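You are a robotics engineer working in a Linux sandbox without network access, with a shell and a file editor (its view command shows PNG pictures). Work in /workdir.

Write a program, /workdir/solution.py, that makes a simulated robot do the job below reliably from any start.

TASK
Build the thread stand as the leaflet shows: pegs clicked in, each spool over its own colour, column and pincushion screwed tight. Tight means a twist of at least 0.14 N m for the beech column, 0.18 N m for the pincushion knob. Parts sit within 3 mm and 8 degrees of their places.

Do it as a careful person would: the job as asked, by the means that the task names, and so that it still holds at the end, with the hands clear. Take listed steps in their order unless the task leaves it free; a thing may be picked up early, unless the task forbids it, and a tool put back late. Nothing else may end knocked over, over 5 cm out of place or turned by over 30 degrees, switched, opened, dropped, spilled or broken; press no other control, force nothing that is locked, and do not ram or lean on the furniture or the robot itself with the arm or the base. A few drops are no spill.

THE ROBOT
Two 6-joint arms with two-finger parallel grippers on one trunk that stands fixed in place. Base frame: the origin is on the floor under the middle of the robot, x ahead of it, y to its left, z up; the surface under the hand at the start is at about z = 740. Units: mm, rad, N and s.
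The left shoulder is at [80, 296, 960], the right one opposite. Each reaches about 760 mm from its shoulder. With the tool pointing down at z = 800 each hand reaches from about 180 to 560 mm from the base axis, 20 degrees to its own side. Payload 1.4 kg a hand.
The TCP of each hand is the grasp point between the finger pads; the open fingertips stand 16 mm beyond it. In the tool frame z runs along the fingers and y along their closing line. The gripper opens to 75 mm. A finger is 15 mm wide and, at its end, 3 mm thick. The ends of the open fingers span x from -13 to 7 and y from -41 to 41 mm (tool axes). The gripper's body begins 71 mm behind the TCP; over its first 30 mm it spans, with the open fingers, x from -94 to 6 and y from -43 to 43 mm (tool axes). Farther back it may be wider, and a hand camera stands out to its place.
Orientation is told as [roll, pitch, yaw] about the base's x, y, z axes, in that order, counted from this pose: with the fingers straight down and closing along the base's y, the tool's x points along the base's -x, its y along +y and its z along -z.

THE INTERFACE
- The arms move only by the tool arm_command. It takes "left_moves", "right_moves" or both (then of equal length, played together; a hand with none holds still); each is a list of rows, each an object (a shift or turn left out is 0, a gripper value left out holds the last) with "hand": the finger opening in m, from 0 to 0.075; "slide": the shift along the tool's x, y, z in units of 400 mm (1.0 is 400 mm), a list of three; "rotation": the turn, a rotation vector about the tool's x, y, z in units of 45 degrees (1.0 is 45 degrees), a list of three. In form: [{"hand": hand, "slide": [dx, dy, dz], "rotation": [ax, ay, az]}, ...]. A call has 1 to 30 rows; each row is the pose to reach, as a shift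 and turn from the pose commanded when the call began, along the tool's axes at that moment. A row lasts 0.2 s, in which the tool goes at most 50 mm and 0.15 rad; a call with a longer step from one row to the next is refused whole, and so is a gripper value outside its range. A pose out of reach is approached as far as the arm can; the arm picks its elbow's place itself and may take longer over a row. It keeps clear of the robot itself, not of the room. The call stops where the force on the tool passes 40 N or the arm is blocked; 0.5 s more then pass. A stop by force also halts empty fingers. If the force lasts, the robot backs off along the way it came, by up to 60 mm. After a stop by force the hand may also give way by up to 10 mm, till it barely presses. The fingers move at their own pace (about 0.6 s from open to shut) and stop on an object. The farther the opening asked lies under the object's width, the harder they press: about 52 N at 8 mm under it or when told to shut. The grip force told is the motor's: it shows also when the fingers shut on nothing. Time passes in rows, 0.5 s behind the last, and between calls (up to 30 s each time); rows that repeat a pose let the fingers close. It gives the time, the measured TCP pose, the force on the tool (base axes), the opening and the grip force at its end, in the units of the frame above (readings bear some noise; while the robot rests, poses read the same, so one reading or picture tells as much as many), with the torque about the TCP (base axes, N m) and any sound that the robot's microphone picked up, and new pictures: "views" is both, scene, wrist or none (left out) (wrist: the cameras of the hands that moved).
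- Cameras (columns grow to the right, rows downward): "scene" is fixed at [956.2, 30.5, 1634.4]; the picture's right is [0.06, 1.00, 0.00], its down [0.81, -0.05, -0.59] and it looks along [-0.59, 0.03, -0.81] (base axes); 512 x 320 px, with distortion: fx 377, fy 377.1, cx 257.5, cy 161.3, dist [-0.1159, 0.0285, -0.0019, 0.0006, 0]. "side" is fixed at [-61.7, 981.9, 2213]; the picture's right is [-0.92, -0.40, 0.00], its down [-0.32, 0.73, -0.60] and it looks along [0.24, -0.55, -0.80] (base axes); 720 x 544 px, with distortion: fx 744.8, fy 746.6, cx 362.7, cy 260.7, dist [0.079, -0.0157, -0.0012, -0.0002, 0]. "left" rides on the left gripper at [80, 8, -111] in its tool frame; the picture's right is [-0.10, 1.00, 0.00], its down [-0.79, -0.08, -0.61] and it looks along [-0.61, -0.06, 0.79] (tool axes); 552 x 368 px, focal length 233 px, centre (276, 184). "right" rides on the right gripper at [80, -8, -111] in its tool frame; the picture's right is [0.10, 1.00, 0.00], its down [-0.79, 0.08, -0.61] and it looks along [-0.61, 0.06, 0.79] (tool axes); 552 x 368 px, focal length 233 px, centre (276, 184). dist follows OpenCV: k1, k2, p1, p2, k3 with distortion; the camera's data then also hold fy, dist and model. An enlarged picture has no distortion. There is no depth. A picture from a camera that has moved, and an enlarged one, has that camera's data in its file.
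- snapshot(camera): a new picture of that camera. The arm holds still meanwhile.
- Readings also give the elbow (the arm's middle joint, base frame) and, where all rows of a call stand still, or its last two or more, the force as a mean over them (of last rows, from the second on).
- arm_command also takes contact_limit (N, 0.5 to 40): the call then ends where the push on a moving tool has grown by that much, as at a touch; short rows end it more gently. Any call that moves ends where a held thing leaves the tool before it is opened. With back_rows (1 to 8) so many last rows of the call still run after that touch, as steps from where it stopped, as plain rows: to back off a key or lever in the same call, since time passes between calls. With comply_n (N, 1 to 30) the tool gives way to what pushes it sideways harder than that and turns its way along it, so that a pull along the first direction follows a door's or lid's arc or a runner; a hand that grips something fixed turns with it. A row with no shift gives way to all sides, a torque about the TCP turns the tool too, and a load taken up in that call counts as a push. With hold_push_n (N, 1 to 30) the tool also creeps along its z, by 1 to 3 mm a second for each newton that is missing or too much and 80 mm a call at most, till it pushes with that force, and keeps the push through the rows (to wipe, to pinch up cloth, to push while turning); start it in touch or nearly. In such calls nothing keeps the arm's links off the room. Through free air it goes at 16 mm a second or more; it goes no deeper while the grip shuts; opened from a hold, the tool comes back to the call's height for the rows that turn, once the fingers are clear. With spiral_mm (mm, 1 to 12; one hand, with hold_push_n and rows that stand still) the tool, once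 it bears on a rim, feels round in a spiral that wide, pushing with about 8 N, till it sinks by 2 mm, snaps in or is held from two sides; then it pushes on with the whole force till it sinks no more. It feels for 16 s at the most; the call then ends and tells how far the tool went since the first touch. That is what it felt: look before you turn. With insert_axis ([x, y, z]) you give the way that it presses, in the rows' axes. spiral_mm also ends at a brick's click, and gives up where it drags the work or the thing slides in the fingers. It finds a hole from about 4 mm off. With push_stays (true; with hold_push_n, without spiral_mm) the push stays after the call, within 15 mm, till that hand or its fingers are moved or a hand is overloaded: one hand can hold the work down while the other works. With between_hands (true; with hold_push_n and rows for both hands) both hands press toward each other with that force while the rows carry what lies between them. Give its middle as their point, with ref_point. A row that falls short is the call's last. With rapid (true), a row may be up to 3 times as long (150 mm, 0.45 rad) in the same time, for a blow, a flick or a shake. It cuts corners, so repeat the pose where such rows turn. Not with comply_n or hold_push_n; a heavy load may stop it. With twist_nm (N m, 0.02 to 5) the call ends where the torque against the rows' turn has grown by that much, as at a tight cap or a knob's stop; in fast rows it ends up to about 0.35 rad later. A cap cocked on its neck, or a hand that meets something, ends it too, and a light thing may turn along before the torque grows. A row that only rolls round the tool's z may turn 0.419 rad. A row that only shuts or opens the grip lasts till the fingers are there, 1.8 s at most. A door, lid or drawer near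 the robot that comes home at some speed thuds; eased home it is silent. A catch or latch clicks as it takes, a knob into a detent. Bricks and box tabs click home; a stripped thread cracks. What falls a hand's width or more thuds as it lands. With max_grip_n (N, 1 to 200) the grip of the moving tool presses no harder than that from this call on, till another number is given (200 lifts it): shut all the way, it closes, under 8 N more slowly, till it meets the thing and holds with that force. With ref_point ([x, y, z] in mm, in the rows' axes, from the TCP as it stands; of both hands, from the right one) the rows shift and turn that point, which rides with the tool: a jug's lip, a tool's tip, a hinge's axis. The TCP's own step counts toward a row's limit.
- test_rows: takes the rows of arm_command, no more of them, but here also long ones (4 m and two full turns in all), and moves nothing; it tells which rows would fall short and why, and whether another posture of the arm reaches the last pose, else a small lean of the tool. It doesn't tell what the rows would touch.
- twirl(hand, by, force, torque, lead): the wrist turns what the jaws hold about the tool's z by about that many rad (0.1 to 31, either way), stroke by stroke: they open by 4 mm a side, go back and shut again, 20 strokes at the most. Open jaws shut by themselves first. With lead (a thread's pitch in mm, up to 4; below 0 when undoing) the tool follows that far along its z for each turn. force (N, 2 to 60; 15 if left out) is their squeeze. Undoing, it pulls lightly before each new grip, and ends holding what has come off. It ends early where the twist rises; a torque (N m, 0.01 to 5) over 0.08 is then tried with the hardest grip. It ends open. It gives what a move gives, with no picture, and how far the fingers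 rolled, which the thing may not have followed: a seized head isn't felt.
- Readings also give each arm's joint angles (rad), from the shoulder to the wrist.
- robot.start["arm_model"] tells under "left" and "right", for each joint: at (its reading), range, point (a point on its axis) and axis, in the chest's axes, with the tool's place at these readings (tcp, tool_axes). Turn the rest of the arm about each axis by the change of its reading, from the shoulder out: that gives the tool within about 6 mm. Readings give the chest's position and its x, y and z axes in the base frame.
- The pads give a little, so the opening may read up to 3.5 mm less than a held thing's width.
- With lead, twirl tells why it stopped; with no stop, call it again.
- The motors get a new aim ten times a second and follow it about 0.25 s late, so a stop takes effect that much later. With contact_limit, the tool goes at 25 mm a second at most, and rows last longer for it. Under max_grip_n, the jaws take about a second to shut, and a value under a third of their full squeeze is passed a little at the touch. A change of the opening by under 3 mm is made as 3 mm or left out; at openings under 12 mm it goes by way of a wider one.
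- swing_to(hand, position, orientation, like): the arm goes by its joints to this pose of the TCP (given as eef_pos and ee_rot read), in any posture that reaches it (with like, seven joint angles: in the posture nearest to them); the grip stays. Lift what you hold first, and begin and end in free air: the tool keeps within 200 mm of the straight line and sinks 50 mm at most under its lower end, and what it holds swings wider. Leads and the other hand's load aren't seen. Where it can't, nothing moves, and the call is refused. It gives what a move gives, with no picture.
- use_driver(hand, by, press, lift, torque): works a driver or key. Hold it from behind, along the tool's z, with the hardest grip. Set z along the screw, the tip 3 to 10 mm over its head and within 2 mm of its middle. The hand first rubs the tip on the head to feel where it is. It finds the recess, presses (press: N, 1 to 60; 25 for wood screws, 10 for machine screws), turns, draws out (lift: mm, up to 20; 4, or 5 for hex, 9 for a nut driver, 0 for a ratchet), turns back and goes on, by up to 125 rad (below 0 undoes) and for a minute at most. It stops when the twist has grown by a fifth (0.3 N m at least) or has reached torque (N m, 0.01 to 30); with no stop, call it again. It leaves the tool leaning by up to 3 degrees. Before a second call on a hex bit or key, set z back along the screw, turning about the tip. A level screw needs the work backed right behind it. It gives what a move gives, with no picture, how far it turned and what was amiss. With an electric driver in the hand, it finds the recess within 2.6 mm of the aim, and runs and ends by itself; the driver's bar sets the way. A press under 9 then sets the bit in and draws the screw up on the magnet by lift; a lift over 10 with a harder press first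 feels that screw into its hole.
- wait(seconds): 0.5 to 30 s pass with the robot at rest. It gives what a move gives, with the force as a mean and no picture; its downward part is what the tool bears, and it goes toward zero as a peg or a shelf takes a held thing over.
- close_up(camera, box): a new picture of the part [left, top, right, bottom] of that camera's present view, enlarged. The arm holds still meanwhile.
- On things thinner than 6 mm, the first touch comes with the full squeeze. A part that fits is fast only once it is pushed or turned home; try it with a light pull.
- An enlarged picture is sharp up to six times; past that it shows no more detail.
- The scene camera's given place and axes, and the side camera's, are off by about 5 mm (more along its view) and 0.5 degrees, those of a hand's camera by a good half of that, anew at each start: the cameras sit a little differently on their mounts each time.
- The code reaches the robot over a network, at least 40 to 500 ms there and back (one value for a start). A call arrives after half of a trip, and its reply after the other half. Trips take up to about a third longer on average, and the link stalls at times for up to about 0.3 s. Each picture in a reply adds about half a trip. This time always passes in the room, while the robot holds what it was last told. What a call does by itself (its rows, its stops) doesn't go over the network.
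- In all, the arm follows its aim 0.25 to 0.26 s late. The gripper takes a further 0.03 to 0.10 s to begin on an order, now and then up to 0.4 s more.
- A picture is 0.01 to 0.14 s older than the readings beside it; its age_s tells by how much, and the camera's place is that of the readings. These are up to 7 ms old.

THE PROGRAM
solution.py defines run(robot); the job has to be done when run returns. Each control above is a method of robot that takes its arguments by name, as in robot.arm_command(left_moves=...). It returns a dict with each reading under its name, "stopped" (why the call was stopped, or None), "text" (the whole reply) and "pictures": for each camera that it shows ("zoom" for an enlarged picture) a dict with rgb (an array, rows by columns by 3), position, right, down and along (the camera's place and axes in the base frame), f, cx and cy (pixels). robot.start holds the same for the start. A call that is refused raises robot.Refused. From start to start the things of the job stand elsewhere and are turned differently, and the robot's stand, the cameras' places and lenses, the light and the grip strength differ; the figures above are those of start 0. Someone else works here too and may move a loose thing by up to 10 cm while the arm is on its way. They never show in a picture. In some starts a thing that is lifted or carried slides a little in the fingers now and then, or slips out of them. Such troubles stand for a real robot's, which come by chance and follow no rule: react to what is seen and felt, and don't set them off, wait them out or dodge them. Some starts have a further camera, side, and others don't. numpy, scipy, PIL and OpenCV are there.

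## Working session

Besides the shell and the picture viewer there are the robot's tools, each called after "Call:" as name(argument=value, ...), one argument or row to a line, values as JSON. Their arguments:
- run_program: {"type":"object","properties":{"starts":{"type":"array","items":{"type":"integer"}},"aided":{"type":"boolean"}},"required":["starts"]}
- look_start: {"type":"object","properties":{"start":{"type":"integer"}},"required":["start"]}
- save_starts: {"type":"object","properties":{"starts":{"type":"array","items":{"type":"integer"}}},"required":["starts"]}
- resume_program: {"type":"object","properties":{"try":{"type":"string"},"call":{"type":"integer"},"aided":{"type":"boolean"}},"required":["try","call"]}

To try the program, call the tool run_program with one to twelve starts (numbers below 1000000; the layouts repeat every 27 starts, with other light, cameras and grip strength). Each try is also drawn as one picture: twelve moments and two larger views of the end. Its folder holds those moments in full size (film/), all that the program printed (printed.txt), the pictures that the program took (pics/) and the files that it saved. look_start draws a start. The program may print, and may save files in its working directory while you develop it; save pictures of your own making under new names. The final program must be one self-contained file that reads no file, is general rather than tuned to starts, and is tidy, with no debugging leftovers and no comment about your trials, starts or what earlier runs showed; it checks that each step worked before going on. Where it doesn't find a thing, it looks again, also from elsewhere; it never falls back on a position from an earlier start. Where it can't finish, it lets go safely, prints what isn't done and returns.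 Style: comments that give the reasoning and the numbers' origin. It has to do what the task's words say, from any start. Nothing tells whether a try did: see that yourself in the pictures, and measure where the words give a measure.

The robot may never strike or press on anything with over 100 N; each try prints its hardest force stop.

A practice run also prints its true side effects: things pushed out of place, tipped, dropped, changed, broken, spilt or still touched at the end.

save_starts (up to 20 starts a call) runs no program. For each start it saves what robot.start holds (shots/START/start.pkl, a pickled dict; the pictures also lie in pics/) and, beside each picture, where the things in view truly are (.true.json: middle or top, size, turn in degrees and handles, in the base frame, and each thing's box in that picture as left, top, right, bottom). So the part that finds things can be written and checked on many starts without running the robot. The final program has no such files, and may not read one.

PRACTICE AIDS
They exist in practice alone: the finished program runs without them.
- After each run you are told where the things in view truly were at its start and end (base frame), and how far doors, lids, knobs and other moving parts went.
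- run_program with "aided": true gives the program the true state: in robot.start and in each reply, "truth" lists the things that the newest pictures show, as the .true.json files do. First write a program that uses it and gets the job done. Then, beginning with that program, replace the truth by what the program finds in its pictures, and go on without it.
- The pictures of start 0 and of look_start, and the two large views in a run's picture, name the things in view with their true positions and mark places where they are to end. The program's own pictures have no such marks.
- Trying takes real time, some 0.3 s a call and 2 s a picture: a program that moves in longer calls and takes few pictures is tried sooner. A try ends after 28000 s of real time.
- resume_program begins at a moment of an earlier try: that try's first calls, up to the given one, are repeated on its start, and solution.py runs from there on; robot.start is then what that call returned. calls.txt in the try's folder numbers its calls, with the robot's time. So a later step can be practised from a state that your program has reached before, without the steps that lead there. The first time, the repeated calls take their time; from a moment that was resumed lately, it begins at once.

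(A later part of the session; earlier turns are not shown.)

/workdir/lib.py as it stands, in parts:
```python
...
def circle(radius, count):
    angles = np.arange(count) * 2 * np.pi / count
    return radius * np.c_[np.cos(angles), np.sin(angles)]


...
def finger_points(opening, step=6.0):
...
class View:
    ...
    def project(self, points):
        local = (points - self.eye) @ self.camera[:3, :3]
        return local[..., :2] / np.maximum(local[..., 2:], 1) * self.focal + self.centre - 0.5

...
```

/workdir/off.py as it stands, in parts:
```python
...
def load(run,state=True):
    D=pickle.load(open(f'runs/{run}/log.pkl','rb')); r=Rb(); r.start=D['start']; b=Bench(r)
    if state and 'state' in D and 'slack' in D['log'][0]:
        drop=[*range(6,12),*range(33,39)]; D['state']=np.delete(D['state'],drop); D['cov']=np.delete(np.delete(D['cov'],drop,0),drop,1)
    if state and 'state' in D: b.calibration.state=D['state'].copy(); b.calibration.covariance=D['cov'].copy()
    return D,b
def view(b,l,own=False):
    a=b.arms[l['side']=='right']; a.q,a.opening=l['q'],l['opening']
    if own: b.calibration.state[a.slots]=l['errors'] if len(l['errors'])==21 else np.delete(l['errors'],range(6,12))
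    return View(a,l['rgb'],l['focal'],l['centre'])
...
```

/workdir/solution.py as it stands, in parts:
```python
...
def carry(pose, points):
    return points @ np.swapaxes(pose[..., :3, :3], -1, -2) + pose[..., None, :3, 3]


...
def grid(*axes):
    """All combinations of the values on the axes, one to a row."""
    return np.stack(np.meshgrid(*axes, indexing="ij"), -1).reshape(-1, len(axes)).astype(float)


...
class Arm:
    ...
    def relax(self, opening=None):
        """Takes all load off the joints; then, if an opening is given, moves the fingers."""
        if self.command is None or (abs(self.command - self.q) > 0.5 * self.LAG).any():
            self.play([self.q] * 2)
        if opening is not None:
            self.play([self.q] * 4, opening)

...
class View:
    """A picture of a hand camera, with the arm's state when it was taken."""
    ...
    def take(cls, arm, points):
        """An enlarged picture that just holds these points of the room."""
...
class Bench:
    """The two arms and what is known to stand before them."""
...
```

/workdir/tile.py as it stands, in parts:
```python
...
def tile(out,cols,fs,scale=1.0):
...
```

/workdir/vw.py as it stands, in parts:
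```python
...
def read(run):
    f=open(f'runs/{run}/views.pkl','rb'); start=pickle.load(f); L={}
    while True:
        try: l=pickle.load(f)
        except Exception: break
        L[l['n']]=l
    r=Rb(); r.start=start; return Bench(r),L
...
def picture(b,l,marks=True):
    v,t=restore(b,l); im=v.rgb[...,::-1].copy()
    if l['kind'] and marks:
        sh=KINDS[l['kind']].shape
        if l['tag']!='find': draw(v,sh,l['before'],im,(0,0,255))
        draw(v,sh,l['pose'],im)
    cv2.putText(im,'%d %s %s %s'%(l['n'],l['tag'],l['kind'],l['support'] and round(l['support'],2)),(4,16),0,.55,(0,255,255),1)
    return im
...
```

View /workdir/v/m1.png

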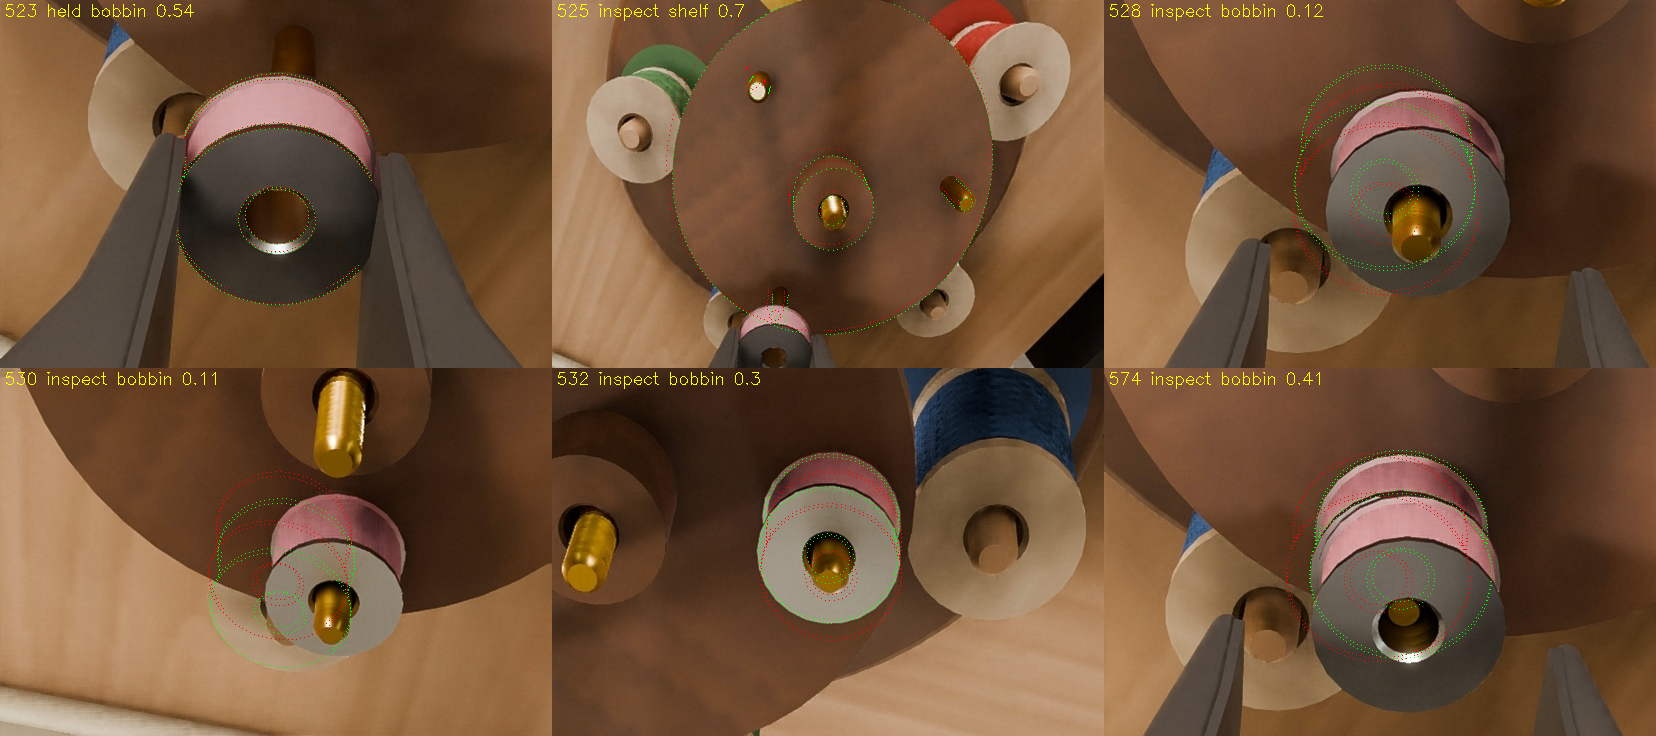

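View /workdir/v/m.png

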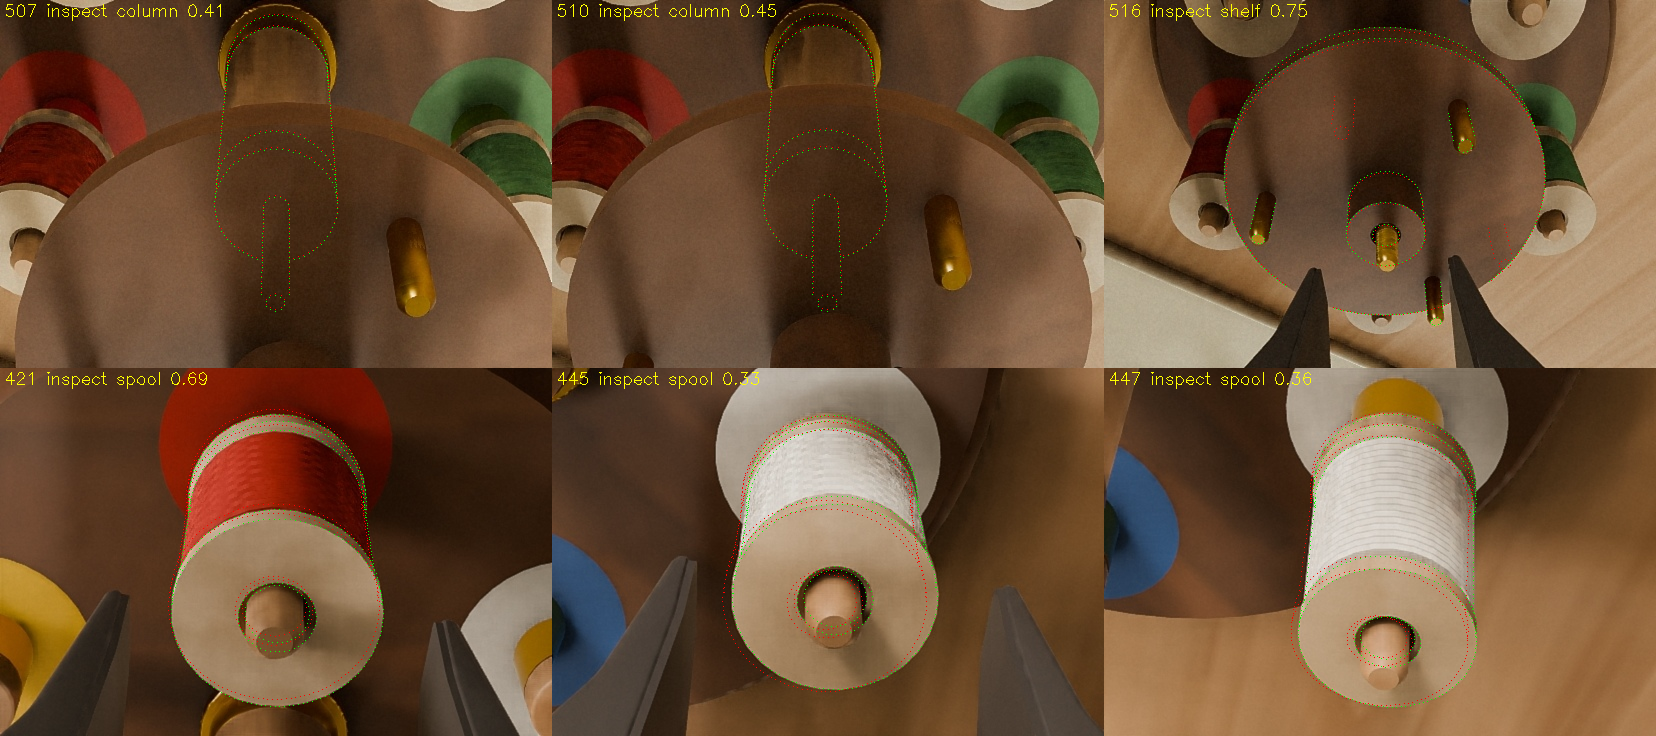

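```bash
cd /workdir && grep -v "piece\|base base" runs/019_start0/notes.txt | awk '/PLAN peg/{f=1} f' | sed 's/np.float64//g' | cut -c1-125 | head -150; grep -c . runs/019_start0/notes.txt; grep "PLAN\|SETBACK" runs/019_start0/notes.txt | cut -c1-90
```

```text
PLAN peg call 209 t=478 real 570 [((0.2), 'left', (0.0)), ((0.2), 'left', (0.0)), ((0.3), 'left', (0.0)), ((0.4), 'left', 10)
     #47 spot peg sup 0.71 cov 1.00 [ 2.8 -2.9 -1.4] [ 0.4 -0.5 -0. ] T(349 350 780 y-88 t0)
      new slots peg True
   down [-0.8  0.5 -1.6] [-0.3  0.   0.4]
     #48 spot peg sup 0.67 cov 1.00 [0.5 0.5 0.3] [ 0.4 -0.6 -0.9] T(349 350 780 y-88 t0)
   aimed [-1.3  0.1 -1.9] [-0.3  0.1  1.8]
   shut peg 16.0
SETBACK the fingers didn't get the peg call 216 t=496 real 583
PLAN peg call 218 t=500 real 588 [((0.2), 'left', (0.0)), ((0.2), 'left', (0.0)), ((0.3), 'left', (0.0)), ((0.4), 'left', 10)
     #49 spot peg sup 0.73 cov 1.00 [-1.6 -1.1 -0.7] [ 0.6 -0.4 -0. ] T(428 397 780 y-88 t0)
      new slots peg True
   down [ 1.6 -1.5 -1. ] [ 0.2 -0.3  0.1]
     #50 spot peg sup 0.64 cov 1.00 [ 1.6 -2.1  0.5] [ 0.5 -0.7 -0. ] T(428 397 780 y-88 t0)
   aimed [-0.2  0.5 -1.3] [ 0.1 -0.3  0.1]
   shut peg 15.9
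SETBACK the fingers didn't get the peg call 225 t=515 real 602
PLAN peg call 226 t=518 real 606 [((0.2), 'left', (0.0)), ((0.2), 'left', (0.0)), ((0.3), 'left', (0.0)), ((0.4), 'left', 10)
     #51 spot peg sup 0.66 cov 1.00 [ 2.1 -2.1 -0.3] [ 0.6 -0.5 -0. ] T(347 435 780 y-88 t0)
      new slots peg True
   down [-0.8  2.   0.6] [ 0.2  0.3 -0.2]
     #52 spot peg sup 0.63 cov 1.00 [1.  0.5 0.7] [ 0.5 -0.2  2.6] T(347 435 780 y-88 t0)
   aimed [-0.9 -0.8  0.2] [-0.7 -0.1 -4.7]
   shut peg 6.6
     #53 held peg sup 0.52 cov 0.48 [-1.5  0.8  3.2] [-0.3  2.4  0.1] T(349 436 812 y-94 t1)
     #54 held peg sup 0.42 cov 0.47 [ 0.4 -0.5 -0.2] [ 0.3  0.2 -0.1] T(501 79 838 y-136 t5)
   line_up aside 6.8 tilt 1.0 height 24.4
     #56 held peg sup 0.44 cov 0.49 [ 0.1 -0.1 -0.3] [ 0.   0.1 -0. ] T(503 83 826 y-136 t4)
   line_up aside 1.5 tilt 0.2 height 12.5
   aimed [-0.1 -0.1]
   lowered [-2.8  0.  -4.3] [-8.5  5.   1.5]
   pressed 9 [-1.5  0.7 -3.6] [-1.4  1.5 12. ] False
   pressed 14 [-1.8  0.1 -3.1] [-4.7  0.9 16. ] False
   pressed 19 [-1.8  0.3 -2.6] [-4.1  2.3 21.4] False
   pressed 24 [-3.9  1.8 -6.7] [-5.2  1.3 25.8] False
   pressed 29 [-6.   1.6 -8.4] [-5.5  3.  31.3] False
   MISSED (0, 0)
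     #59 held peg sup 0.43 cov 0.48 [-0.3 -0.6 -0.3] [ 0.4 -0.  -0.1] T(503 83 819 y-137 t3)
   line_up aside 2.7 tilt 0.2 height 5.6
   aimed [ 0.1 -0.4]
     #61 held peg sup 0.47 cov 0.48 [ 0.4  0.2 -0.6] [-0.2 -0.2  0. ] T(501 85 819 y-137 t3)
   line_up aside 0.2 tilt 0.3 height 6.1
   aimed [-0.2  0.2]
   lowered [-2.   0.6 -1.3] [-1.  -0.2  2.5]
   coaxed [-2.5  1.6 -3.2] [-15.4   7.8   5. ]
   pressed 9 [-2.1  1.5 -2.7] [-1.2  0.5 10.9] False
   pressed 14 [-2.2  1.5 -2.1] [-9.8  5.7 15.5] False
   pressed 19 [-2.2  1.3 -2. ] [-0.4  1.5 21.5] False
   pressed 24 [-4.1  2.6 -5.7] [-4.8  2.8 25.2] False
   pressed 29 [-5.9  2.9 -7.1] [-2.6  3.  30.9] False
   MISSED (0, 0)
     #64 held peg sup 0.38 cov 0.48 [-1.1 -0.2  2.9] [-0.1  2.   0. ] T(505 83 816 y-137 t3)
     #65 held peg sup 0.48 cov 0.27 [-10.2  -1.5   9.5] [ 0.5 -0.7 -0.1] T(504 83 816 y-137 t3)
   line_up aside 18.5 tilt 1.6 height -3.0
     #67 held peg sup 0.53 cov 0.27 [ 1.2  0.  -4. ] [ 0.2 -2.8 -0. ] T(495 89 826 y-137 t3)
   line_up aside 2.4 tilt 2.3 height 9.6
     #69 held peg sup 0.48 cov 0.26 [-0.1 -0.1 -0.3] [ 0.  -0.2 -0. ] T(498 87 827 y-137 t1)
   line_up aside 3.2 tilt 0.3 height 10.9
   aimed [-0.2 -0.1]
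     #71 held peg sup 0.48 cov 0.25 [ 0.1  0.  -0.1] [ 0.   0.1 -0. ] T(496 89 827 y-137 t1)
   line_up aside 1.3 tilt 0.3 height 10.8
   aimed [-0.3  0.2]
   lowered [-2.   1.3 -3.1] [-3.7  1.8  3.1]
   coaxed [-12.7   9.9 -19.3] [ 5.1 -2.1  2.5]
   pressed 9 [-13.5  11.9 -21.3] [-3.6  1.7  9.8] False
   MISSED (1.5, 0)
     #74 held peg sup 0.44 cov 0.26 [-0.1  0.2 -0.1] [-0.2  0.1  0. ] T(497 88 826 y-137 t1)
   line_up aside 1.7 tilt 0.4 height 10.0
   aimed [0.4 0. ]
   lowered [-2.3 -0.2 -4.7] [-7.7  3.7  2.2]
   pressed 9 [ -9.7   4.  -20.8] [-5.1  3.2  6.2] False
   MISSED (-1.5, 0)
     #77 held peg sup 0.51 cov 0.26 [-0.3 -0.1 -0.2] [ 0.1 -0.6 -0. ] T(500 86 829 y-138 t1)
   line_up aside 3.5 tilt 0.5 height 13.1
     #79 held peg sup 0.47 cov 0.26 [-0.1  0.3 -0.1] [-0.2 -0.2  0. ] T(493 89 823 y-138 t1)
   line_up aside 2.7 tilt 0.7 height 6.1
   aimed [-0.3  0.4]
     #81 held peg sup 0.56 cov 0.25 [-0.3  0.5 -0.1] [-0.4 -0.4  0.1] T(496 90 823 y-138 t1)
   line_up aside 1.5 tilt 1.1 height 6.4
   aimed [0.  0.4]
   lowered [-2.4  1.9 -6.5] [-8.8  4.1  0.7]
   pressed 9 [ -7.7   5.7 -20.5] [-7.2  3.6  6.3] False
   MISSED (0, 1.3)
     #84 held peg sup 0.56 cov 0.25 [-0.2  0.4 -0. ] [-0.3 -0.2  0. ] T(498 86 822 y-138 t1)
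   line_up aside 2.8 tilt 0.4 height 6.1
   aimed [-0.2 -2. ]
     #86 held peg sup 0.59 cov 0.26 [-0.   0.2 -0.1] [-0.2 -0.1  0. ] T(495 88 821 y-138 t2)
   line_up aside 2.5 tilt 0.6 height 5.2
   aimed [ 0.2 -2.4]
   lowered [-1.   1.7 -3.3] [-4.3  2.3  2.7]
   coaxed [-12.3   8.4 -21.2] [12.4 -5.5  5.4]
   pressed 9 [-13.3   6.9 -20.6] [-3.8  1.5 11.3] False
   MISSED (0, -1.3)
     #89 held peg sup 0.52 cov 0.25 [ 0.1 -0.1 -0.1] [ 0.1  0.2 -0. ] T(495 85 821 y-138 t2)
   line_up aside 4.7 tilt 1.2 height 4.3
   aimed [-0.2  0.2]
     #91 held peg sup 0.62 cov 0.25 [-0.1 -0.2  0. ] [ 0.1 -0.1 -0. ] T(493 88 826 y-138 t2)
   line_up aside 1.1 tilt 0.8 height 9.7
   aimed [-0.  -0.4]
   lowered [-4.2  1.6 -6.4] [-6.8  2.5  1.8]
   pressed 9 [-12.9   6.4 -20.9] [-3.1  1.5  7.2] False
   MISSED (3, 0)
     #94 held peg sup 0.56 cov 0.25 [-0.2  0.2 -0.1] [-0.2 -0.4  0. ] T(493 89 822 y-138 t1)
   line_up aside 5.5 tilt 1.9 height 6.0
   aimed [-0.6  1.4]
     #96 held peg sup 0.58 cov 0.24 [ 0.2 -0.2 -0.1] [ 0.2  0.1 -0. ] T(499 87 825 y-138 t1)
   line_up aside 1.1 tilt 1.8 height 9.5
   aimed [ 0.2 -0.2]
   lowered [-2.7  0.3 -5.3] [-0.2  1.2  2.9]
   pressed 9 [ -8.4   3.5 -20.2] [ 6.2 -2.8  7.4] False
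   MISSED (-3, 0)
SETBACK the peg doesn't go on call 385 t=722 real 934
PLAN peg call 386 t=727 real 941 [((0.0), 'left', None), ((0.0), 'left', None), ((0.2), 'left', None), ((0.2), 'left', None),
     #99 held peg sup 0.71 cov 0.24 [-0.1  0.   0.2] [-0.  -0.1  0. ] T(512 79 936 y-138 t7)
     #100 held peg sup 0.63 cov 0.25 [-0.  -0.2  0. ] [ 0.1  0.  -0. ] T(498 86 836 y-139 t0)
   line_up aside 1.1 tilt 0.1 height 20.0
     #102 held peg sup 0.59 cov 0.25 [-0.   0.2 -0. ] [-0.1 -0.1  0. ] T(497 86 829 y-139 t1)
   line_up aside 0.6 tilt 0.2 height 13.2
     #104 held peg sup 0.57 cov 0.25 [ 0.  -0.1 -0. ] [ 0.  0. -0.] T(496 87 822 y-139 t2)
   line_up aside 1.0 tilt 0.4 height 6.0
   aimed [ 0.  -0.1]
   lowered [ -4.2   2.4 -10.6] [-17.2   7.   -1.5]
   pressed 9 [ -7.3   1.7 -20.3] [-7.1  3.4  8.4] False
   MISSED (0, 0)
     #107 held peg sup 0.61 cov 0.23 [-0.2  0.2 -0.1] [-0.1 -0.1  0. ] T(491 90 815 y-139 t3)
   line_up aside 3.2 tilt 0.5 height -1.7
     #109 held peg sup 0.71 cov 0.23 [ 0.  -0.1 -0. ] [ 0.  0. -0.] T(497 87 825 y-139 t1)
   line_up aside 0.7 tilt 0.3 height 8.8
   aimed [ 0.8 -0. ]
   lowered [-3.4  0.9 -5.7] [-2.   2.1  1.7]
   pressed 9 [-10.4   3.2 -20.9] [-2.5  0.3  6.1] False
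   MISSED (0, 0)
     #112 held peg sup 0.65 cov 0.23 [-0.1 -0.1 -0. ] [ 0.1 -0.1 -0. ] T(497 86 824 y-139 t1)
   line_up aside 3.1 tilt 0.2 height 7.7
   aimed [-0.3 -0.5]
     #114 held peg sup 0.69 cov 0.23 [-0.1 -0.1  0. ] [ 0.1 -0.  -0. ] T(494 87 824 y-139 t1)
   line_up aside 2.4 tilt 0.3 height 7.6
   aimed [ 0.2 -0.1]
   lowered [-2.9  2.9 -7.3] [-8.8  3.3  1.1]
   pressed 9 [ -9.2   5.3 -20.8] [-14.8   7.4   7. ] False
   MISSED (1.5, 0)
     #117 held peg sup 0.60 cov 0.23 [-0.3 -0.1 -0.1] [ 0.  -0.6 -0. ] T(495 88 822 y-139 t1)
   line_up aside 1.6 tilt 0.9 height 5.5
   aimed [ 0.1 -0.4]
   lowered [-0.9  1.3 -3.3] [-4.6  2.9  3. ]
   coaxed [-11.7   4.7 -21.3] [-6.3  2.9  1.4]
   pressed 9 [-11.6   5.2 -20.9] [-0.8  1.3 11.5] False
   MISSED (-1.5, 0)
     #120 held peg sup 0.58 cov 0.23 [-0.1  0.4 -0.1] [-0.2 -0.   0. ] T(496 88 823 y-140 t2)
   line_up aside 0.5 tilt 0.7 height 6.4
   aimed [-0.4  0.3]
972
PLAN column call 48 t=110 real 140 [(np.float64(0.5), 'left', 20)]
SETBACK the column is tight but not down call 192 t=447 real 538
PLAN peg call 209 t=478 real 570 [(np.float64(0.2), 'left', np.float64(0.0)), (np.float64(
SETBACK the fingers didn't get the peg call 216 t=496 real 583
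PLAN peg call 218 t=500 real 588 [(np.float64(0.2), 'left', np.float64(0.0)), (np.float64(
SETBACK the fingers didn't get the peg call 225 t=515 real 602
PLAN peg call 226 t=518 real 606 [(np.float64(0.2), 'left', np.float64(0.0)), (np.float64(
SETBACK the peg doesn't go on call 385 t=722 real 934
PLAN peg call 386 t=727 real 941 [(np.float64(0.0), 'left', None), (np.float64(0.0), 'left
SETBACK the peg doesn't go on call 521 t=893 real 1219
PLAN peg call 522 t=898 real 1226 [(np.float64(0.0), 'left', None), (np.float64(0.0), 'lef
SETBACK the peg doesn't show in the fingers call 574 t=962 real 1340
PLAN peg call 575 t=967 real 1347 [(np.float64(0.0), 'left', None), (np.float64(0.0), 'lef
SETBACK the peg doesn't show in the fingers call 602 t=999 real 1403
PLAN peg call 603 t=1004 real 1410 [(np.float64(0.0), 'left', None), (np.float64(0.0), 'le
SETBACK the peg doesn't go on call 725 t=1151 real 1656
PLAN peg call 727 t=1156 real 1663 [(np.float64(0.0), 'left', None), (np.float64(0.0), 'le
SETBACK the peg doesn't go on call 849 t=1304 real 1909
PLAN peg call 851 t=1310 real 1917 [(np.float64(0.0), 'left', None), (np.float64(0.0), 'le
SETBACK the peg doesn't show in the fingers call 923 t=1400 real 2067
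PLAN peg call 925 t=1406 real 2075 [(np.float64(0.0), 'left', None), (np.float64(0.0), 'le
SETBACK the peg doesn't go on call 1095 t=1610 real 2420
PLAN peg call 1097 t=1616 real 2429 [(np.float64(0.1), 'left', None), (np.float64(0.2), 'l
SETBACK the peg has turned up elsewhere call 1277 t=1993 real 2978
PLAN peg call 1278 t=1996 real 2980 [(np.float64(0.5), 'left', np.float64(0.0)), (np.float
SETBACK the peg doesn't show in the fingers call 1320 t=2079 real 3102
PLAN peg call 1322 t=2085 real 3110 [(np.float64(0.6), 'left', None), (np.float64(0.7), 'l
SETBACK the peg doesn't show in the fingers call 1333 t=2102 real 3138
SETBACK the peg has turned up elsewhere call 1347 t=2150 real 3191
```

```bash
cd /workdir && cat off.py tile.py | head -60; python3 - <<'E'
from vw import *
b,L=read('019_start0'); b2,L2=read('019_start20')
ims=[picture(b,L[52]),picture(b,L[53],False),picture(b,L[53]),picture(b,L[56]),picture(b2,L2[129],False),picture(b2,L2[129])]
tile('v/m.png',3,ims)
print(L[53]['errors'][15:18],L2[129]['errors'][15:18])
E
```

```text
from lib import *
import lib,pickle,time,json,glob
from tile import tile
np.set_printoptions(linewidth=200,suppress=True,precision=2)
class Rb: Refused=Exception
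def load(run,state=True):
    D=pickle.load(open(f'runs/{run}/log.pkl','rb')); r=Rb(); r.start=D['start']; b=Bench(r)
    if state and 'state' in D and 'slack' in D['log'][0]:
        drop=[*range(6,12),*range(33,39)]; D['state']=np.delete(D['state'],drop); D['cov']=np.delete(np.delete(D['cov'],drop,0),drop,1)
    if state and 'state' in D: b.calibration.state=D['state'].copy(); b.calibration.covariance=D['cov'].copy()
    return D,b
def view(b,l,own=False):
    a=b.arms[l['side']=='right']; a.q,a.opening=l['q'],l['opening']
    if own: b.calibration.state[a.slots]=l['errors'] if len(l['errors'])==21 else np.delete(l['errors'],range(6,12))
    return View(a,l['rgb'],l['focal'],l['centre'])
def draw(v,shape,pose,im=None,col=(0,255,0),S=1,solids=None):
    if im is None: im=cv2.resize(v.rgb[...,::-1],None,fx=S,fy=S,interpolation=cv2.INTER_CUBIC).copy()
    pts,_,_=v.outline(shape,pose,4/S); pts=carry(pose,pts); pts=pts[v.shows(pts,solids)] if len(pts) else pts
    for u in v.project(pts): cv2.circle(im,tuple(np.round((u+.5)*S-.5).astype(int)),0,col,-1)
    return im
import sys,cv2,numpy as np,glob
# tile.py out cols files...
def tile(out,cols,fs,scale=1.0):
    ims=[cv2.imread(f) if isinstance(f,str) else f for f in fs]
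    h=max(i.shape[0] for i in ims); w=max(i.shape[1] for i in ims)
    T=[]
    for f,i in zip(fs,ims):
        c=np.zeros((h,w,3),np.uint8); c[:i.shape[0],:i.shape[1]]=i
        if isinstance(f,str): cv2.putText(c,f.split('/')[-1][:-4],(4,16),0,0.5,(0,255,255),1)
        T.append(c)
    while len(T)%cols: T.append(np.zeros((h,w,3),np.uint8))
    im=np.vstack([np.hstack(T[i:i+cols]) for i in range(0,len(T),cols)])
    if scale!=1: im=cv2.resize(im,None,fx=scale,fy=scale,interpolation=cv2.INTER_AREA)
    cv2.imwrite(out,im)
if __name__=='__main__': tile(sys.argv[1],int(sys.argv[2]),sys.argv[3:])
[ 0.21 -0.13 -1.62] [-2.91 -0.04  0.24]
```

View /workdir/v/m.png

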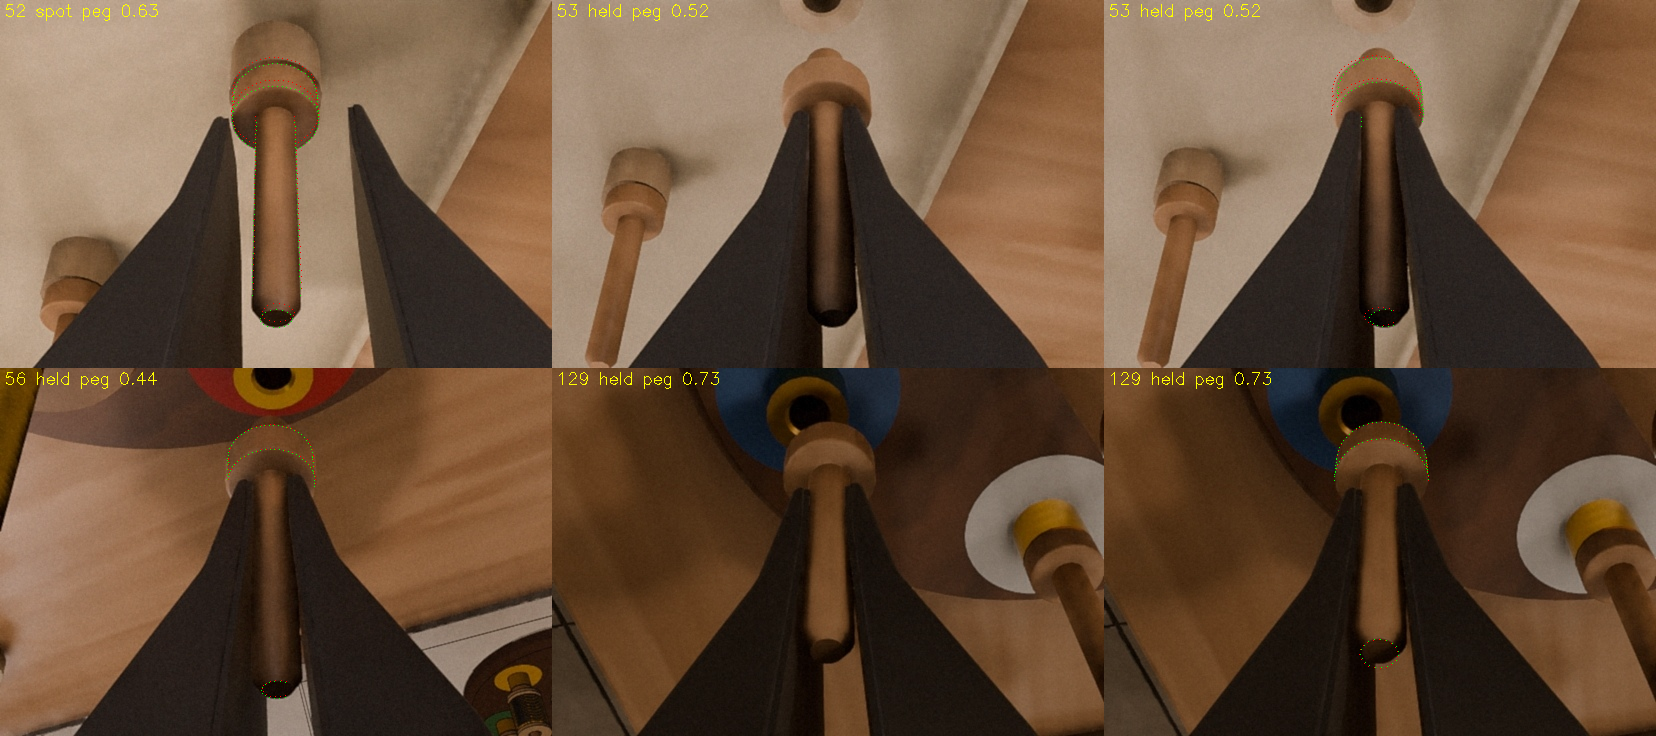

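```bash
cd /workdir
cat build.py; cat src/x_photo.py | head -30; cat > src/x_tmp.py <<'E'
def run(robot):
    bench = Bench(robot); log = []
    for opening in (75, 40, 12):
        for arm in bench.arms:
            if opening < 75: arm.relax(opening)
            v = View.take(arm, carry(arm.pose, grid((7,), (-52, 52), (22, -30))))
            log.append(dict(side=arm.side, rgb=v.rgb, focal=v.focal, centre=v.centre, q=v.q, opening=arm.opening))
    pickle.dump(dict(start=dict(robot.start), log=log), open('log.pkl', 'wb'))
E
python3 build.py x_tmp && tail -12 solution.py
```

```text
import sys,glob
src=''.join(open(f).read() for f in sorted(glob.glob('/workdir/src/p[0-9]*.py')))
clean=''.join(l for l in src.splitlines(True) if not l.rstrip().endswith('#dev'))
open('/workdir/lib.py','w').write(clean)
if len(sys.argv)==1: src=clean
for n in sys.argv[1:]: src+='\n\n'+open(f'/workdir/src/{n}.py').read()
open('/workdir/solution.py','w').write(src)
compile(src,'solution.py','exec')
def ground(view,z,pitch):
    c=np.array([[0,0],[1,0],[1,1],[0,1]])*view.size; rays=np.c_[(c-view.centre)/view.focal,np.ones(4)]@view.camera[:3,:3].T
    P=view.eye+rays*np.clip((z-view.eye[2])/rays[:,2:],0,700)
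    g=grid(*(np.arange(P[:,i].min(),P[:,i].max()+pitch,pitch) for i in (0,1)),[z]); px=view.project(g)
    return g[(px>-30).all(1)&(px<view.size+30).all(1)]
def sweep(view,kind,count,turns=(np.eye(4),),solids=None):
    shape=kind.shape; step=2.5/sharpness(shape); n=round(40/step)
    tiles=ground(view,kind.foot,n*step); offs=grid(*[(np.arange(n)-(n-1)/2)*step]*2,[0])
    coarse=view.reduced(tiles.mean(0),sharpness(shape))
    starts=np.array([shift(t)@T for t in tiles for T in turns])
    scores=np.concatenate([coarse.scan(shape,S,offs,solids) for S in starts])
    places=(starts[:,None,:3,3]+offs).reshape(-1,3); out=[]
    for i in peaks(scores,places,6,count):
        P=shift(offs[i%len(offs)])@starts[i//len(offs)]; sp=spread((10,10,3),(.03,.03,.3))
        r=coarse.fit(shape,P,sp,solids,(5,3)); s=view.fit(shape,r.pose,sp,solids,(4,3),P); s.score=scores[i]; out.append(s)
    return out
def run(robot):
    robot = Spy(robot); b = Bench(robot); base = Thing(BASE, shift([430, 10, 762]))
    try:
        for arm in b.arms:
            calibrate(b, arm, base, arm.sign > 0); found = []
            note(arm.side, 'lags', (arm.lags * 1e3).round().tolist())
            for dx, dy in ((-50, 130), (-50, 340), (140, 340), (140, 110)):
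                target = np.array([base.place[0] + dx, base.place[1] + dy * arm.sign, 750])
                pose = b.viewpoint(arm, target, 360, 0, .25); b.travel(arm, pose); note(' arrive', err(arm, pose))
                v = View.take(arm, np.c_[circle(150, 8), np.zeros(8)] + target); dump_view(v, 'survey', target=target)
                for k in ((COLUMN, PEG, SHELF) if arm.sign > 0 else (SPOOL, BOBBIN, CUSHION)):
                    found += [(s.support * min(1, s.coverage / .8), k, s.pose) for s in sweep(v, k, k.count + 1, [about(Z, y) for y in (np.arange(4) * np.pi / 6 if k.sides else [0])], base.solids())]
                if dy == 340: v = View.take(arm, carry(arm.tool(), grid([7], [-52, 52], [20, -15]))); dump_view(v, 'tips')
            new = []
    print("Not done: " + ", ".join(left) + "." if left else "The thread stand is built.")
    note("END", now())  #dev


def run(robot):
    bench = Bench(robot); log = []
    for opening in (75, 40, 12):
        for arm in bench.arms:
            if opening < 75: arm.relax(opening)
            v = View.take(arm, carry(arm.pose, grid((7,), (-52, 52), (22, -30))))
            log.append(dict(side=arm.side, rgb=v.rgb, focal=v.focal, centre=v.centre, q=v.q, opening=arm.opening))
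    pickle.dump(dict(start=dict(robot.start), log=log), open('log.pkl', 'wb'))
```

```bash
cd /workdir && python3 build.py dev x_tmp && ls runs/018_start0 | head
```

```text
calls.txt
film
film.png
notes.txt
pics
printed.txt
solution.py
texts.txt
views.pkl
```

Call:
run_program(
  starts=[0,1,2,3,4,5],
  aided=true,
)

```text
start 0: the program ran to its end; ended at 11 s after 14 calls; force stops 0; side effects: none; picture: runs/020_start0/film.png
truly, at the start (base frame, mm): thread stand base middle [443.0, 81.0, 760.0], turned 92.0 degrees; cotton spool middle [465.0, -230.0, 764.0], turned 163.0 degrees; cotton spool middle [432.0, -152.0, 764.0], turned 121.0 degrees; cotton spool middle [553.0, -238.0, 764.0], turned 16.0 degrees; cotton spool middle [560.0, -296.0, 764.0], turned -127.0 degrees; cotton spool middle [348.0, -185.0, 764.0], turned 80.0 degrees; bobbin shelf middle [536.0, 305.0, 757.0], turned -68.0 degrees; pink bobbin middle [386.0, -108.0, 758.0], turned -173.0 degrees; pink bobbin middle [416.0, -326.0, 750.0], turned -180.0 degrees; pink bobbin middle [334.0, -301.0, 750.0], turned -86.0 degrees; beech column middle [547.0, 435.0, 796.0], turned -88.0 degrees; spool peg middle [347.0, 435.0, 780.0], turned -88.0 degrees; spool peg middle [349.0, 350.0, 780.0], turned -88.0 degrees; spool peg middle [352.0, 265.0, 780.0], turned -88.0 degrees; spool peg middle [428.0, 397.0, 780.0], turned -88.0 degrees; spool peg middle [431.0, 307.0, 780.0], turned -88.0 degrees
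truly, at the end (base frame, mm): thread stand base middle [443.0, 81.0, 760.0], turned 92.0 degrees; cotton spool middle [465.0, -230.0, 764.0], turned 163.0 degrees; cotton spool middle [432.0, -152.0, 764.0], turned 121.0 degrees; cotton spool middle [553.0, -238.0, 764.0], turned 16.0 degrees; cotton spool middle [560.0, -296.0, 764.0], turned -127.0 degrees; cotton spool middle [348.0, -185.0, 764.0], turned 80.0 degrees; bobbin shelf middle [536.0, 305.0, 757.0], turned -68.0 degrees; pink bobbin middle [386.0, -108.0, 758.0], turned -173.0 degrees; pink bobbin middle [416.0, -326.0, 750.0], turned -180.0 degrees; pink bobbin middle [334.0, -301.0, 750.0], turned -86.0 degrees; beech column middle [547.0, 435.0, 796.0], turned -88.0 degrees; spool peg middle [347.0, 435.0, 780.0], turned -88.0 degrees; spool peg middle [349.0, 350.0, 780.0], turned -88.0 degrees; spool peg middle [352.0, 265.0, 780.0], turned -88.0 degrees; spool peg middle [428.0, 397.0, 780.0], turned -88.0 degrees; spool peg middle [431.0, 307.0, 780.0], turned -88.0 degrees

start 1: the program ran to its end; ended at 10 s after 14 calls; force stops 0; side effects: none; picture: runs/020_start1/film.png
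truly, at the start (base frame, mm): thread stand base middle [505.0, 45.0, 760.0], turned -86.0 degrees; cotton spool middle [510.0, -274.0, 764.0], turned -140.0 degrees; cotton spool middle [344.0, -111.0, 760.0], turned -165.0 degrees; cotton spool middle [606.0, -296.0, 764.0], turned 179.0 degrees; cotton spool middle [382.0, -245.0, 764.0], turned 37.0 degrees; cotton spool middle [386.0, -329.0, 764.0], turned 167.0 degrees; bobbin shelf middle [594.0, 278.0, 757.0], turned -68.0 degrees; pink bobbin middle [536.0, -198.0, 750.0], turned 144.0 degrees; pink bobbin middle [579.0, -229.0, 750.0], turned -164.0 degrees; pink bobbin middle [548.0, -354.0, 750.0], turned 1.0 degrees; beech column middle [606.0, 408.0, 796.0], turned -88.0 degrees; spool peg middle [406.0, 408.0, 780.0], turned -88.0 degrees; spool peg middle [408.0, 323.0, 780.0], turned -88.0 degrees; spool peg middle [410.0, 238.0, 780.0], turned -88.0 degrees; spool peg middle [487.0, 370.0, 780.0], turned -88.0 degrees; spool peg middle [489.0, 280.0, 780.0], turned -88.0 degrees
truly, at the end (base frame, mm): thread stand base middle [505.0, 45.0, 760.0], turned -86.0 degrees; cotton spool middle [510.0, -274.0, 764.0], turned -140.0 degrees; cotton spool middle [344.0, -111.0, 760.0], turned -165.0 degrees; cotton spool middle [606.0, -296.0, 764.0], turned 179.0 degrees; cotton spool middle [382.0, -245.0, 764.0], turned 37.0 degrees; cotton spool middle [386.0, -329.0, 764.0], turned 167.0 degrees; bobbin shelf middle [594.0, 278.0, 757.0], turned -68.0 degrees; pink bobbin middle [536.0, -198.0, 750.0], turned 144.0 degrees; pink bobbin middle [579.0, -229.0, 750.0], turned -164.0 degrees; pink bobbin middle [548.0, -354.0, 750.0], turned 1.0 degrees; beech column middle [606.0, 408.0,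 796.0], turned -88.0 degrees; spool peg middle [406.0, 408.0, 780.0], turned -88.0 degrees; spool peg middle [408.0, 323.0, 780.0], turned -88.0 degrees; spool peg middle [410.0, 238.0, 780.0], turned -88.0 degrees; spool peg middle [487.0, 370.0, 780.0], turned -88.0 degrees; spool peg middle [489.0, 280.0, 780.0], turned -88.0 degrees

start 2: the program ran to its end; ended at 12 s after 14 calls; force stops 0; side effects: none; picture: runs/020_start2/film.png
truly, at the start (base frame, mm): thread stand base middle [526.0, 9.0, 760.0], turned -103.0 degrees; cotton spool middle [605.0, -366.0, 764.0], turned -113.0 degrees; cotton spool middle [500.0, -185.0, 764.0], turned 0.0 degrees; cotton spool middle [551.0, -368.0, 764.0], turned -151.0 degrees; cotton spool middle [375.0, -281.0, 764.0], turned 21.0 degrees; cotton spool middle [433.0, -323.0, 764.0], turned 90.0 degrees; bobbin shelf middle [614.0, 252.0, 757.0], turned -65.0 degrees; pink bobbin middle [385.0, -11.0, 746.0], turned 60.0 degrees; pink bobbin middle [438.0, -241.0, 750.0], turned -134.0 degrees; pink bobbin middle [370.0, -331.0, 750.0], turned -5.0 degrees; beech column middle [617.0, 383.0, 796.0], turned -85.0 degrees; spool peg middle [417.0, 370.0, 780.0], turned -85.0 degrees; spool peg middle [425.0, 285.0, 780.0], turned -85.0 degrees; spool peg middle [433.0, 201.0, 780.0], turned -85.0 degrees; spool peg middle [501.0, 337.0, 780.0], turned -85.0 degrees; spool peg middle [509.0, 248.0, 780.0], turned -85.0 degrees
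truly, at the end (base frame, mm): thread stand base middle [526.0, 9.0, 760.0], turned -103.0 degrees; cotton spool middle [605.0, -366.0, 764.0], turned -113.0 degrees; cotton spool middle [500.0, -185.0, 764.0], turned 0.0 degrees; cotton spool middle [551.0, -368.0, 764.0], turned -151.0 degrees; cotton spool middle [375.0, -281.0, 764.0], turned 21.0 degrees; cotton spool middle [433.0, -323.0, 764.0], turned 90.0 degrees; bobbin shelf middle [614.0, 252.0, 757.0], turned -65.0 degrees; pink bobbin middle [385.0, -11.0, 746.0], turned 60.0 degrees; pink bobbin middle [438.0, -241.0, 750.0], turned -134.0 degrees; pink bobbin middle [370.0, -331.0, 750.0], turned -5.0 degrees; beech column middle [617.0, 383.0, 796.0], turned -85.0 degrees; spool peg middle [417.0, 370.0, 780.0], turned -85.0 degrees; spool peg middle [425.0, 285.0, 780.0], turned -85.0 degrees; spool peg middle [433.0, 201.0, 780.0], turned -85.0 degrees; spool peg middle [501.0, 337.0, 780.0], turned -85.0 degrees; spool peg middle [509.0, 248.0, 780.0], turned -85.0 degrees

start 3: the program ran to its end; ended at 10 s after 14 calls; force stops 0; side effects: none; picture: runs/020_start3/film.png
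truly, at the start (base frame, mm): thread stand base middle [498.0, 3.0, 760.0], turned 45.0 degrees; cotton spool middle [466.0, -316.0, 764.0], turned 103.0 degrees; cotton spool middle [531.0, -177.0, 764.0], turned -64.0 degrees; cotton spool middle [547.0, -234.0, 764.0], turned 59.0 degrees; cotton spool middle [499.0, -372.0, 764.0], turned 19.0 degrees; cotton spool middle [395.0, -329.0, 764.0], turned -7.0 degrees; bobbin shelf middle [587.0, 260.0, 757.0], turned -72.0 degrees; pink bobbin middle [658.0, -179.0, 754.0], turned 154.0 degrees; pink bobbin middle [619.0, -327.0, 750.0], turned 73.0 degrees; pink bobbin middle [479.0, -272.0, 750.0], turned -80.0 degrees; beech column middle [607.0, 389.0, 796.0], turned -92.0 degrees; spool peg middle [407.0, 402.0, 780.0], turned -92.0 degrees; spool peg middle [404.0, 317.0, 780.0], turned -92.0 degrees; spool peg middle [401.0, 232.0, 780.0], turned -92.0 degrees; spool peg middle [486.0, 359.0, 780.0], turned -92.0 degrees; spool peg middle [482.0, 269.0, 780.0], turned -92.0 degrees
truly, at the end (base frame, mm): thread stand base middle [498.0, 3.0, 760.0], turned 45.0 degrees; cotton spool middle [466.0, -316.0, 764.0], turned 103.0 degrees; cotton spool middle [531.0, -177.0, 764.0], turned -64.0 degrees; cotton spool middle [547.0, -234.0, 764.0], turned 59.0 degrees; cotton spool middle [499.0, -372.0, 764.0], turned 19.0 degrees; cotton spool middle [395.0, -329.0, 764.0], turned -7.0 degrees; bobbin shelf middle [587.0, 260.0, 757.0], turned -72.0 degrees; pink bobbin middle [658.0, -179.0, 754.0], turned 154.0 degrees; pink bobbin middle [619.0, -327.0, 750.0], turned 73.0 degrees; pink bobbin middle [479.0, -272.0, 750.0], turned -80.0 degrees; beech column middle [607.0, 389.0, 796.0], turned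 -92.0 degrees; spool peg middle [407.0, 402.0, 780.0], turned -92.0 degrees; spool peg middle [404.0, 317.0, 780.0], turned -92.0 degrees; spool peg middle [401.0, 232.0, 780.0], turned -92.0 degrees; spool peg middle [486.0, 359.0, 780.0], turned -92.0 degrees; spool peg middle [482.0, 269.0, 780.0], turned -92.0 degrees

start 4: the program ran to its end; ended at 10 s after 14 calls; force stops 0; side effects: none; picture: runs/020_start4/film.png
truly, at the start (base frame, mm): thread stand base middle [327.0, 115.0, 760.0], turned -33.0 degrees; cotton spool middle [401.0, -178.0, 764.0], turned -170.0 degrees; cotton spool middle [460.0, -110.0, 764.0], turned 169.0 degrees; cotton spool middle [517.0, -187.0, 764.0], turned -104.0 degrees; cotton spool middle [274.0, -192.0, 764.0], turned 149.0 degrees; cotton spool middle [335.0, -258.0, 764.0], turned -136.0 degrees; bobbin shelf middle [498.0, 384.0, 757.0], turned -67.0 degrees; pink bobbin middle [528.0, 41.0, 746.0], turned 92.0 degrees; pink bobbin middle [353.0, -170.0, 750.0], turned -80.0 degrees; pink bobbin middle [419.0, -269.0, 750.0], turned -123.0 degrees; beech column middle [506.0, 515.0, 796.0], turned -87.0 degrees; spool peg middle [306.0, 509.0, 780.0], turned -87.0 degrees; spool peg middle [310.0, 424.0, 780.0], turned -87.0 degrees; spool peg middle [315.0, 339.0, 780.0], turned -87.0 degrees; spool peg middle [388.0, 473.0, 780.0], turned -87.0 degrees; spool peg middle [393.0, 383.0, 780.0], turned -87.0 degrees
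truly, at the end (base frame, mm): thread stand base middle [327.0, 115.0, 760.0], turned -33.0 degrees; cotton spool middle [401.0, -178.0, 764.0], turned -170.0 degrees; cotton spool middle [460.0, -110.0, 764.0], turned 169.0 degrees; cotton spool middle [517.0, -187.0, 764.0], turned -104.0 degrees; cotton spool middle [274.0, -192.0, 764.0], turned 149.0 degrees; cotton spool middle [335.0, -258.0, 764.0], turned -136.0 degrees; bobbin shelf middle [498.0, 384.0, 757.0], turned -67.0 degrees; pink bobbin middle [528.0, 41.0, 746.0], turned 92.0 degrees; pink bobbin middle [353.0, -170.0, 750.0], turned -80.0 degrees; pink bobbin middle [419.0, -269.0, 750.0], turned -123.0 degrees; beech column middle [506.0, 515.0, 796.0], turned -87.0 degrees; spool peg middle [306.0, 509.0, 780.0], turned -87.0 degrees; spool peg middle [310.0, 424.0, 780.0], turned -87.0 degrees; spool peg middle [315.0, 339.0, 780.0], turned -87.0 degrees; spool peg middle [388.0, 473.0, 780.0], turned -87.0 degrees; spool peg middle [393.0, 383.0, 780.0], turned -87.0 degrees

start 5: the program ran to its end; ended at 13 s after 14 calls; force stops 0; side effects: none; picture: runs/020_start5/film.png
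truly, at the start (base frame, mm): thread stand base middle [422.0, 17.0, 760.0], turned 168.0 degrees; cotton spool middle [547.0, -296.0, 764.0], turned 139.0 degrees; cotton spool middle [405.0, -127.0, 760.0], turned 122.0 degrees; cotton spool middle [439.0, -379.0, 764.0], turned -35.0 degrees; cotton spool middle [591.0, -361.0, 764.0], turned 129.0 degrees; cotton spool middle [390.0, -310.0, 764.0], turned -77.0 degrees; bobbin shelf middle [596.0, 273.0, 757.0], turned -69.0 degrees; pink bobbin middle [623.0, -52.0, 746.0], turned -4.0 degrees; pink bobbin middle [498.0, -281.0, 750.0], turned -67.0 degrees; pink bobbin middle [532.0, -240.0, 750.0], turned 113.0 degrees; beech column middle [610.0, 403.0, 796.0], turned -89.0 degrees; spool peg middle [410.0, 405.0, 780.0], turned -89.0 degrees; spool peg middle [411.0, 320.0, 780.0], turned -89.0 degrees; spool peg middle [412.0, 235.0, 780.0], turned -89.0 degrees; spool peg middle [490.0, 366.0, 780.0], turned -89.0 degrees; spool peg middle [491.0, 276.0, 780.0], turned -89.0 degrees
truly, at the end (base frame, mm): thread stand base middle [422.0, 17.0, 760.0], turned 168.0 degrees; cotton spool middle [547.0, -296.0, 764.0], turned 139.0 degrees; cotton spool middle [405.0, -127.0, 760.0], turned 122.0 degrees; cotton spool middle [439.0, -379.0, 764.0], turned -35.0 degrees; cotton spool middle [591.0, -361.0, 764.0], turned 129.0 degrees; cotton spool middle [390.0, -310.0, 764.0], turned -77.0 degrees; bobbin shelf middle [596.0, 273.0, 757.0], turned -69.0 degrees; pink bobbin middle [623.0, -52.0, 746.0], turned -4.0 degrees; pink bobbin middle [498.0, -281.0, 750.0], turned -67.0 degrees; pink bobbin middle [532.0, -240.0, 750.0], turned 113.0 degrees; beech column middle [610.0, 403.0, 796.0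], turned -89.0 degrees; spool peg middle [410.0, 405.0, 780.0], turned -89.0 degrees; spool peg middle [411.0, 320.0, 780.0], turned -89.0 degrees; spool peg middle [412.0, 235.0, 780.0], turned -89.0 degrees; spool peg middle [490.0, 366.0, 780.0], turned -89.0 degrees; spool peg middle [491.0, 276.0, 780.0], turned -89.0 degrees
```

```bash
cd /workdir && cat > f1.py <<'E'
from off import *
ims=[]
for s,k in ((0,0),(0,2),(1,1),(4,3)):
    D,b=load(f'020_start{s}',False); l=D['log'][k]; v=view(b,l); print(l['opening'],l['focal'])
    im=np.clip(255*(v.rgb[...,::-1]/255.)**0.55,0,255).astype(np.uint8)
    im=cv2.resize(im,None,fx=1.5,fy=1.5,interpolation=cv2.INTER_CUBIC)
    P=finger_points(l['opening'],3.0); P=P[P[:,0]==7]; P=np.vstack([P,P*(1,-1,1)])
    for u in v.project(carry(v.tool,P)): cv2.circle(im,tuple(np.round((u+.5)*1.5-.5).astype(int)),1,(0,255,0),-1)
    ims.append(im)
tile('v/m.png',2,ims)
E
python3 f1.py
```

```text
75.0 579.5
40.0 579.5
75.0 576.9
40.1 579.5
```

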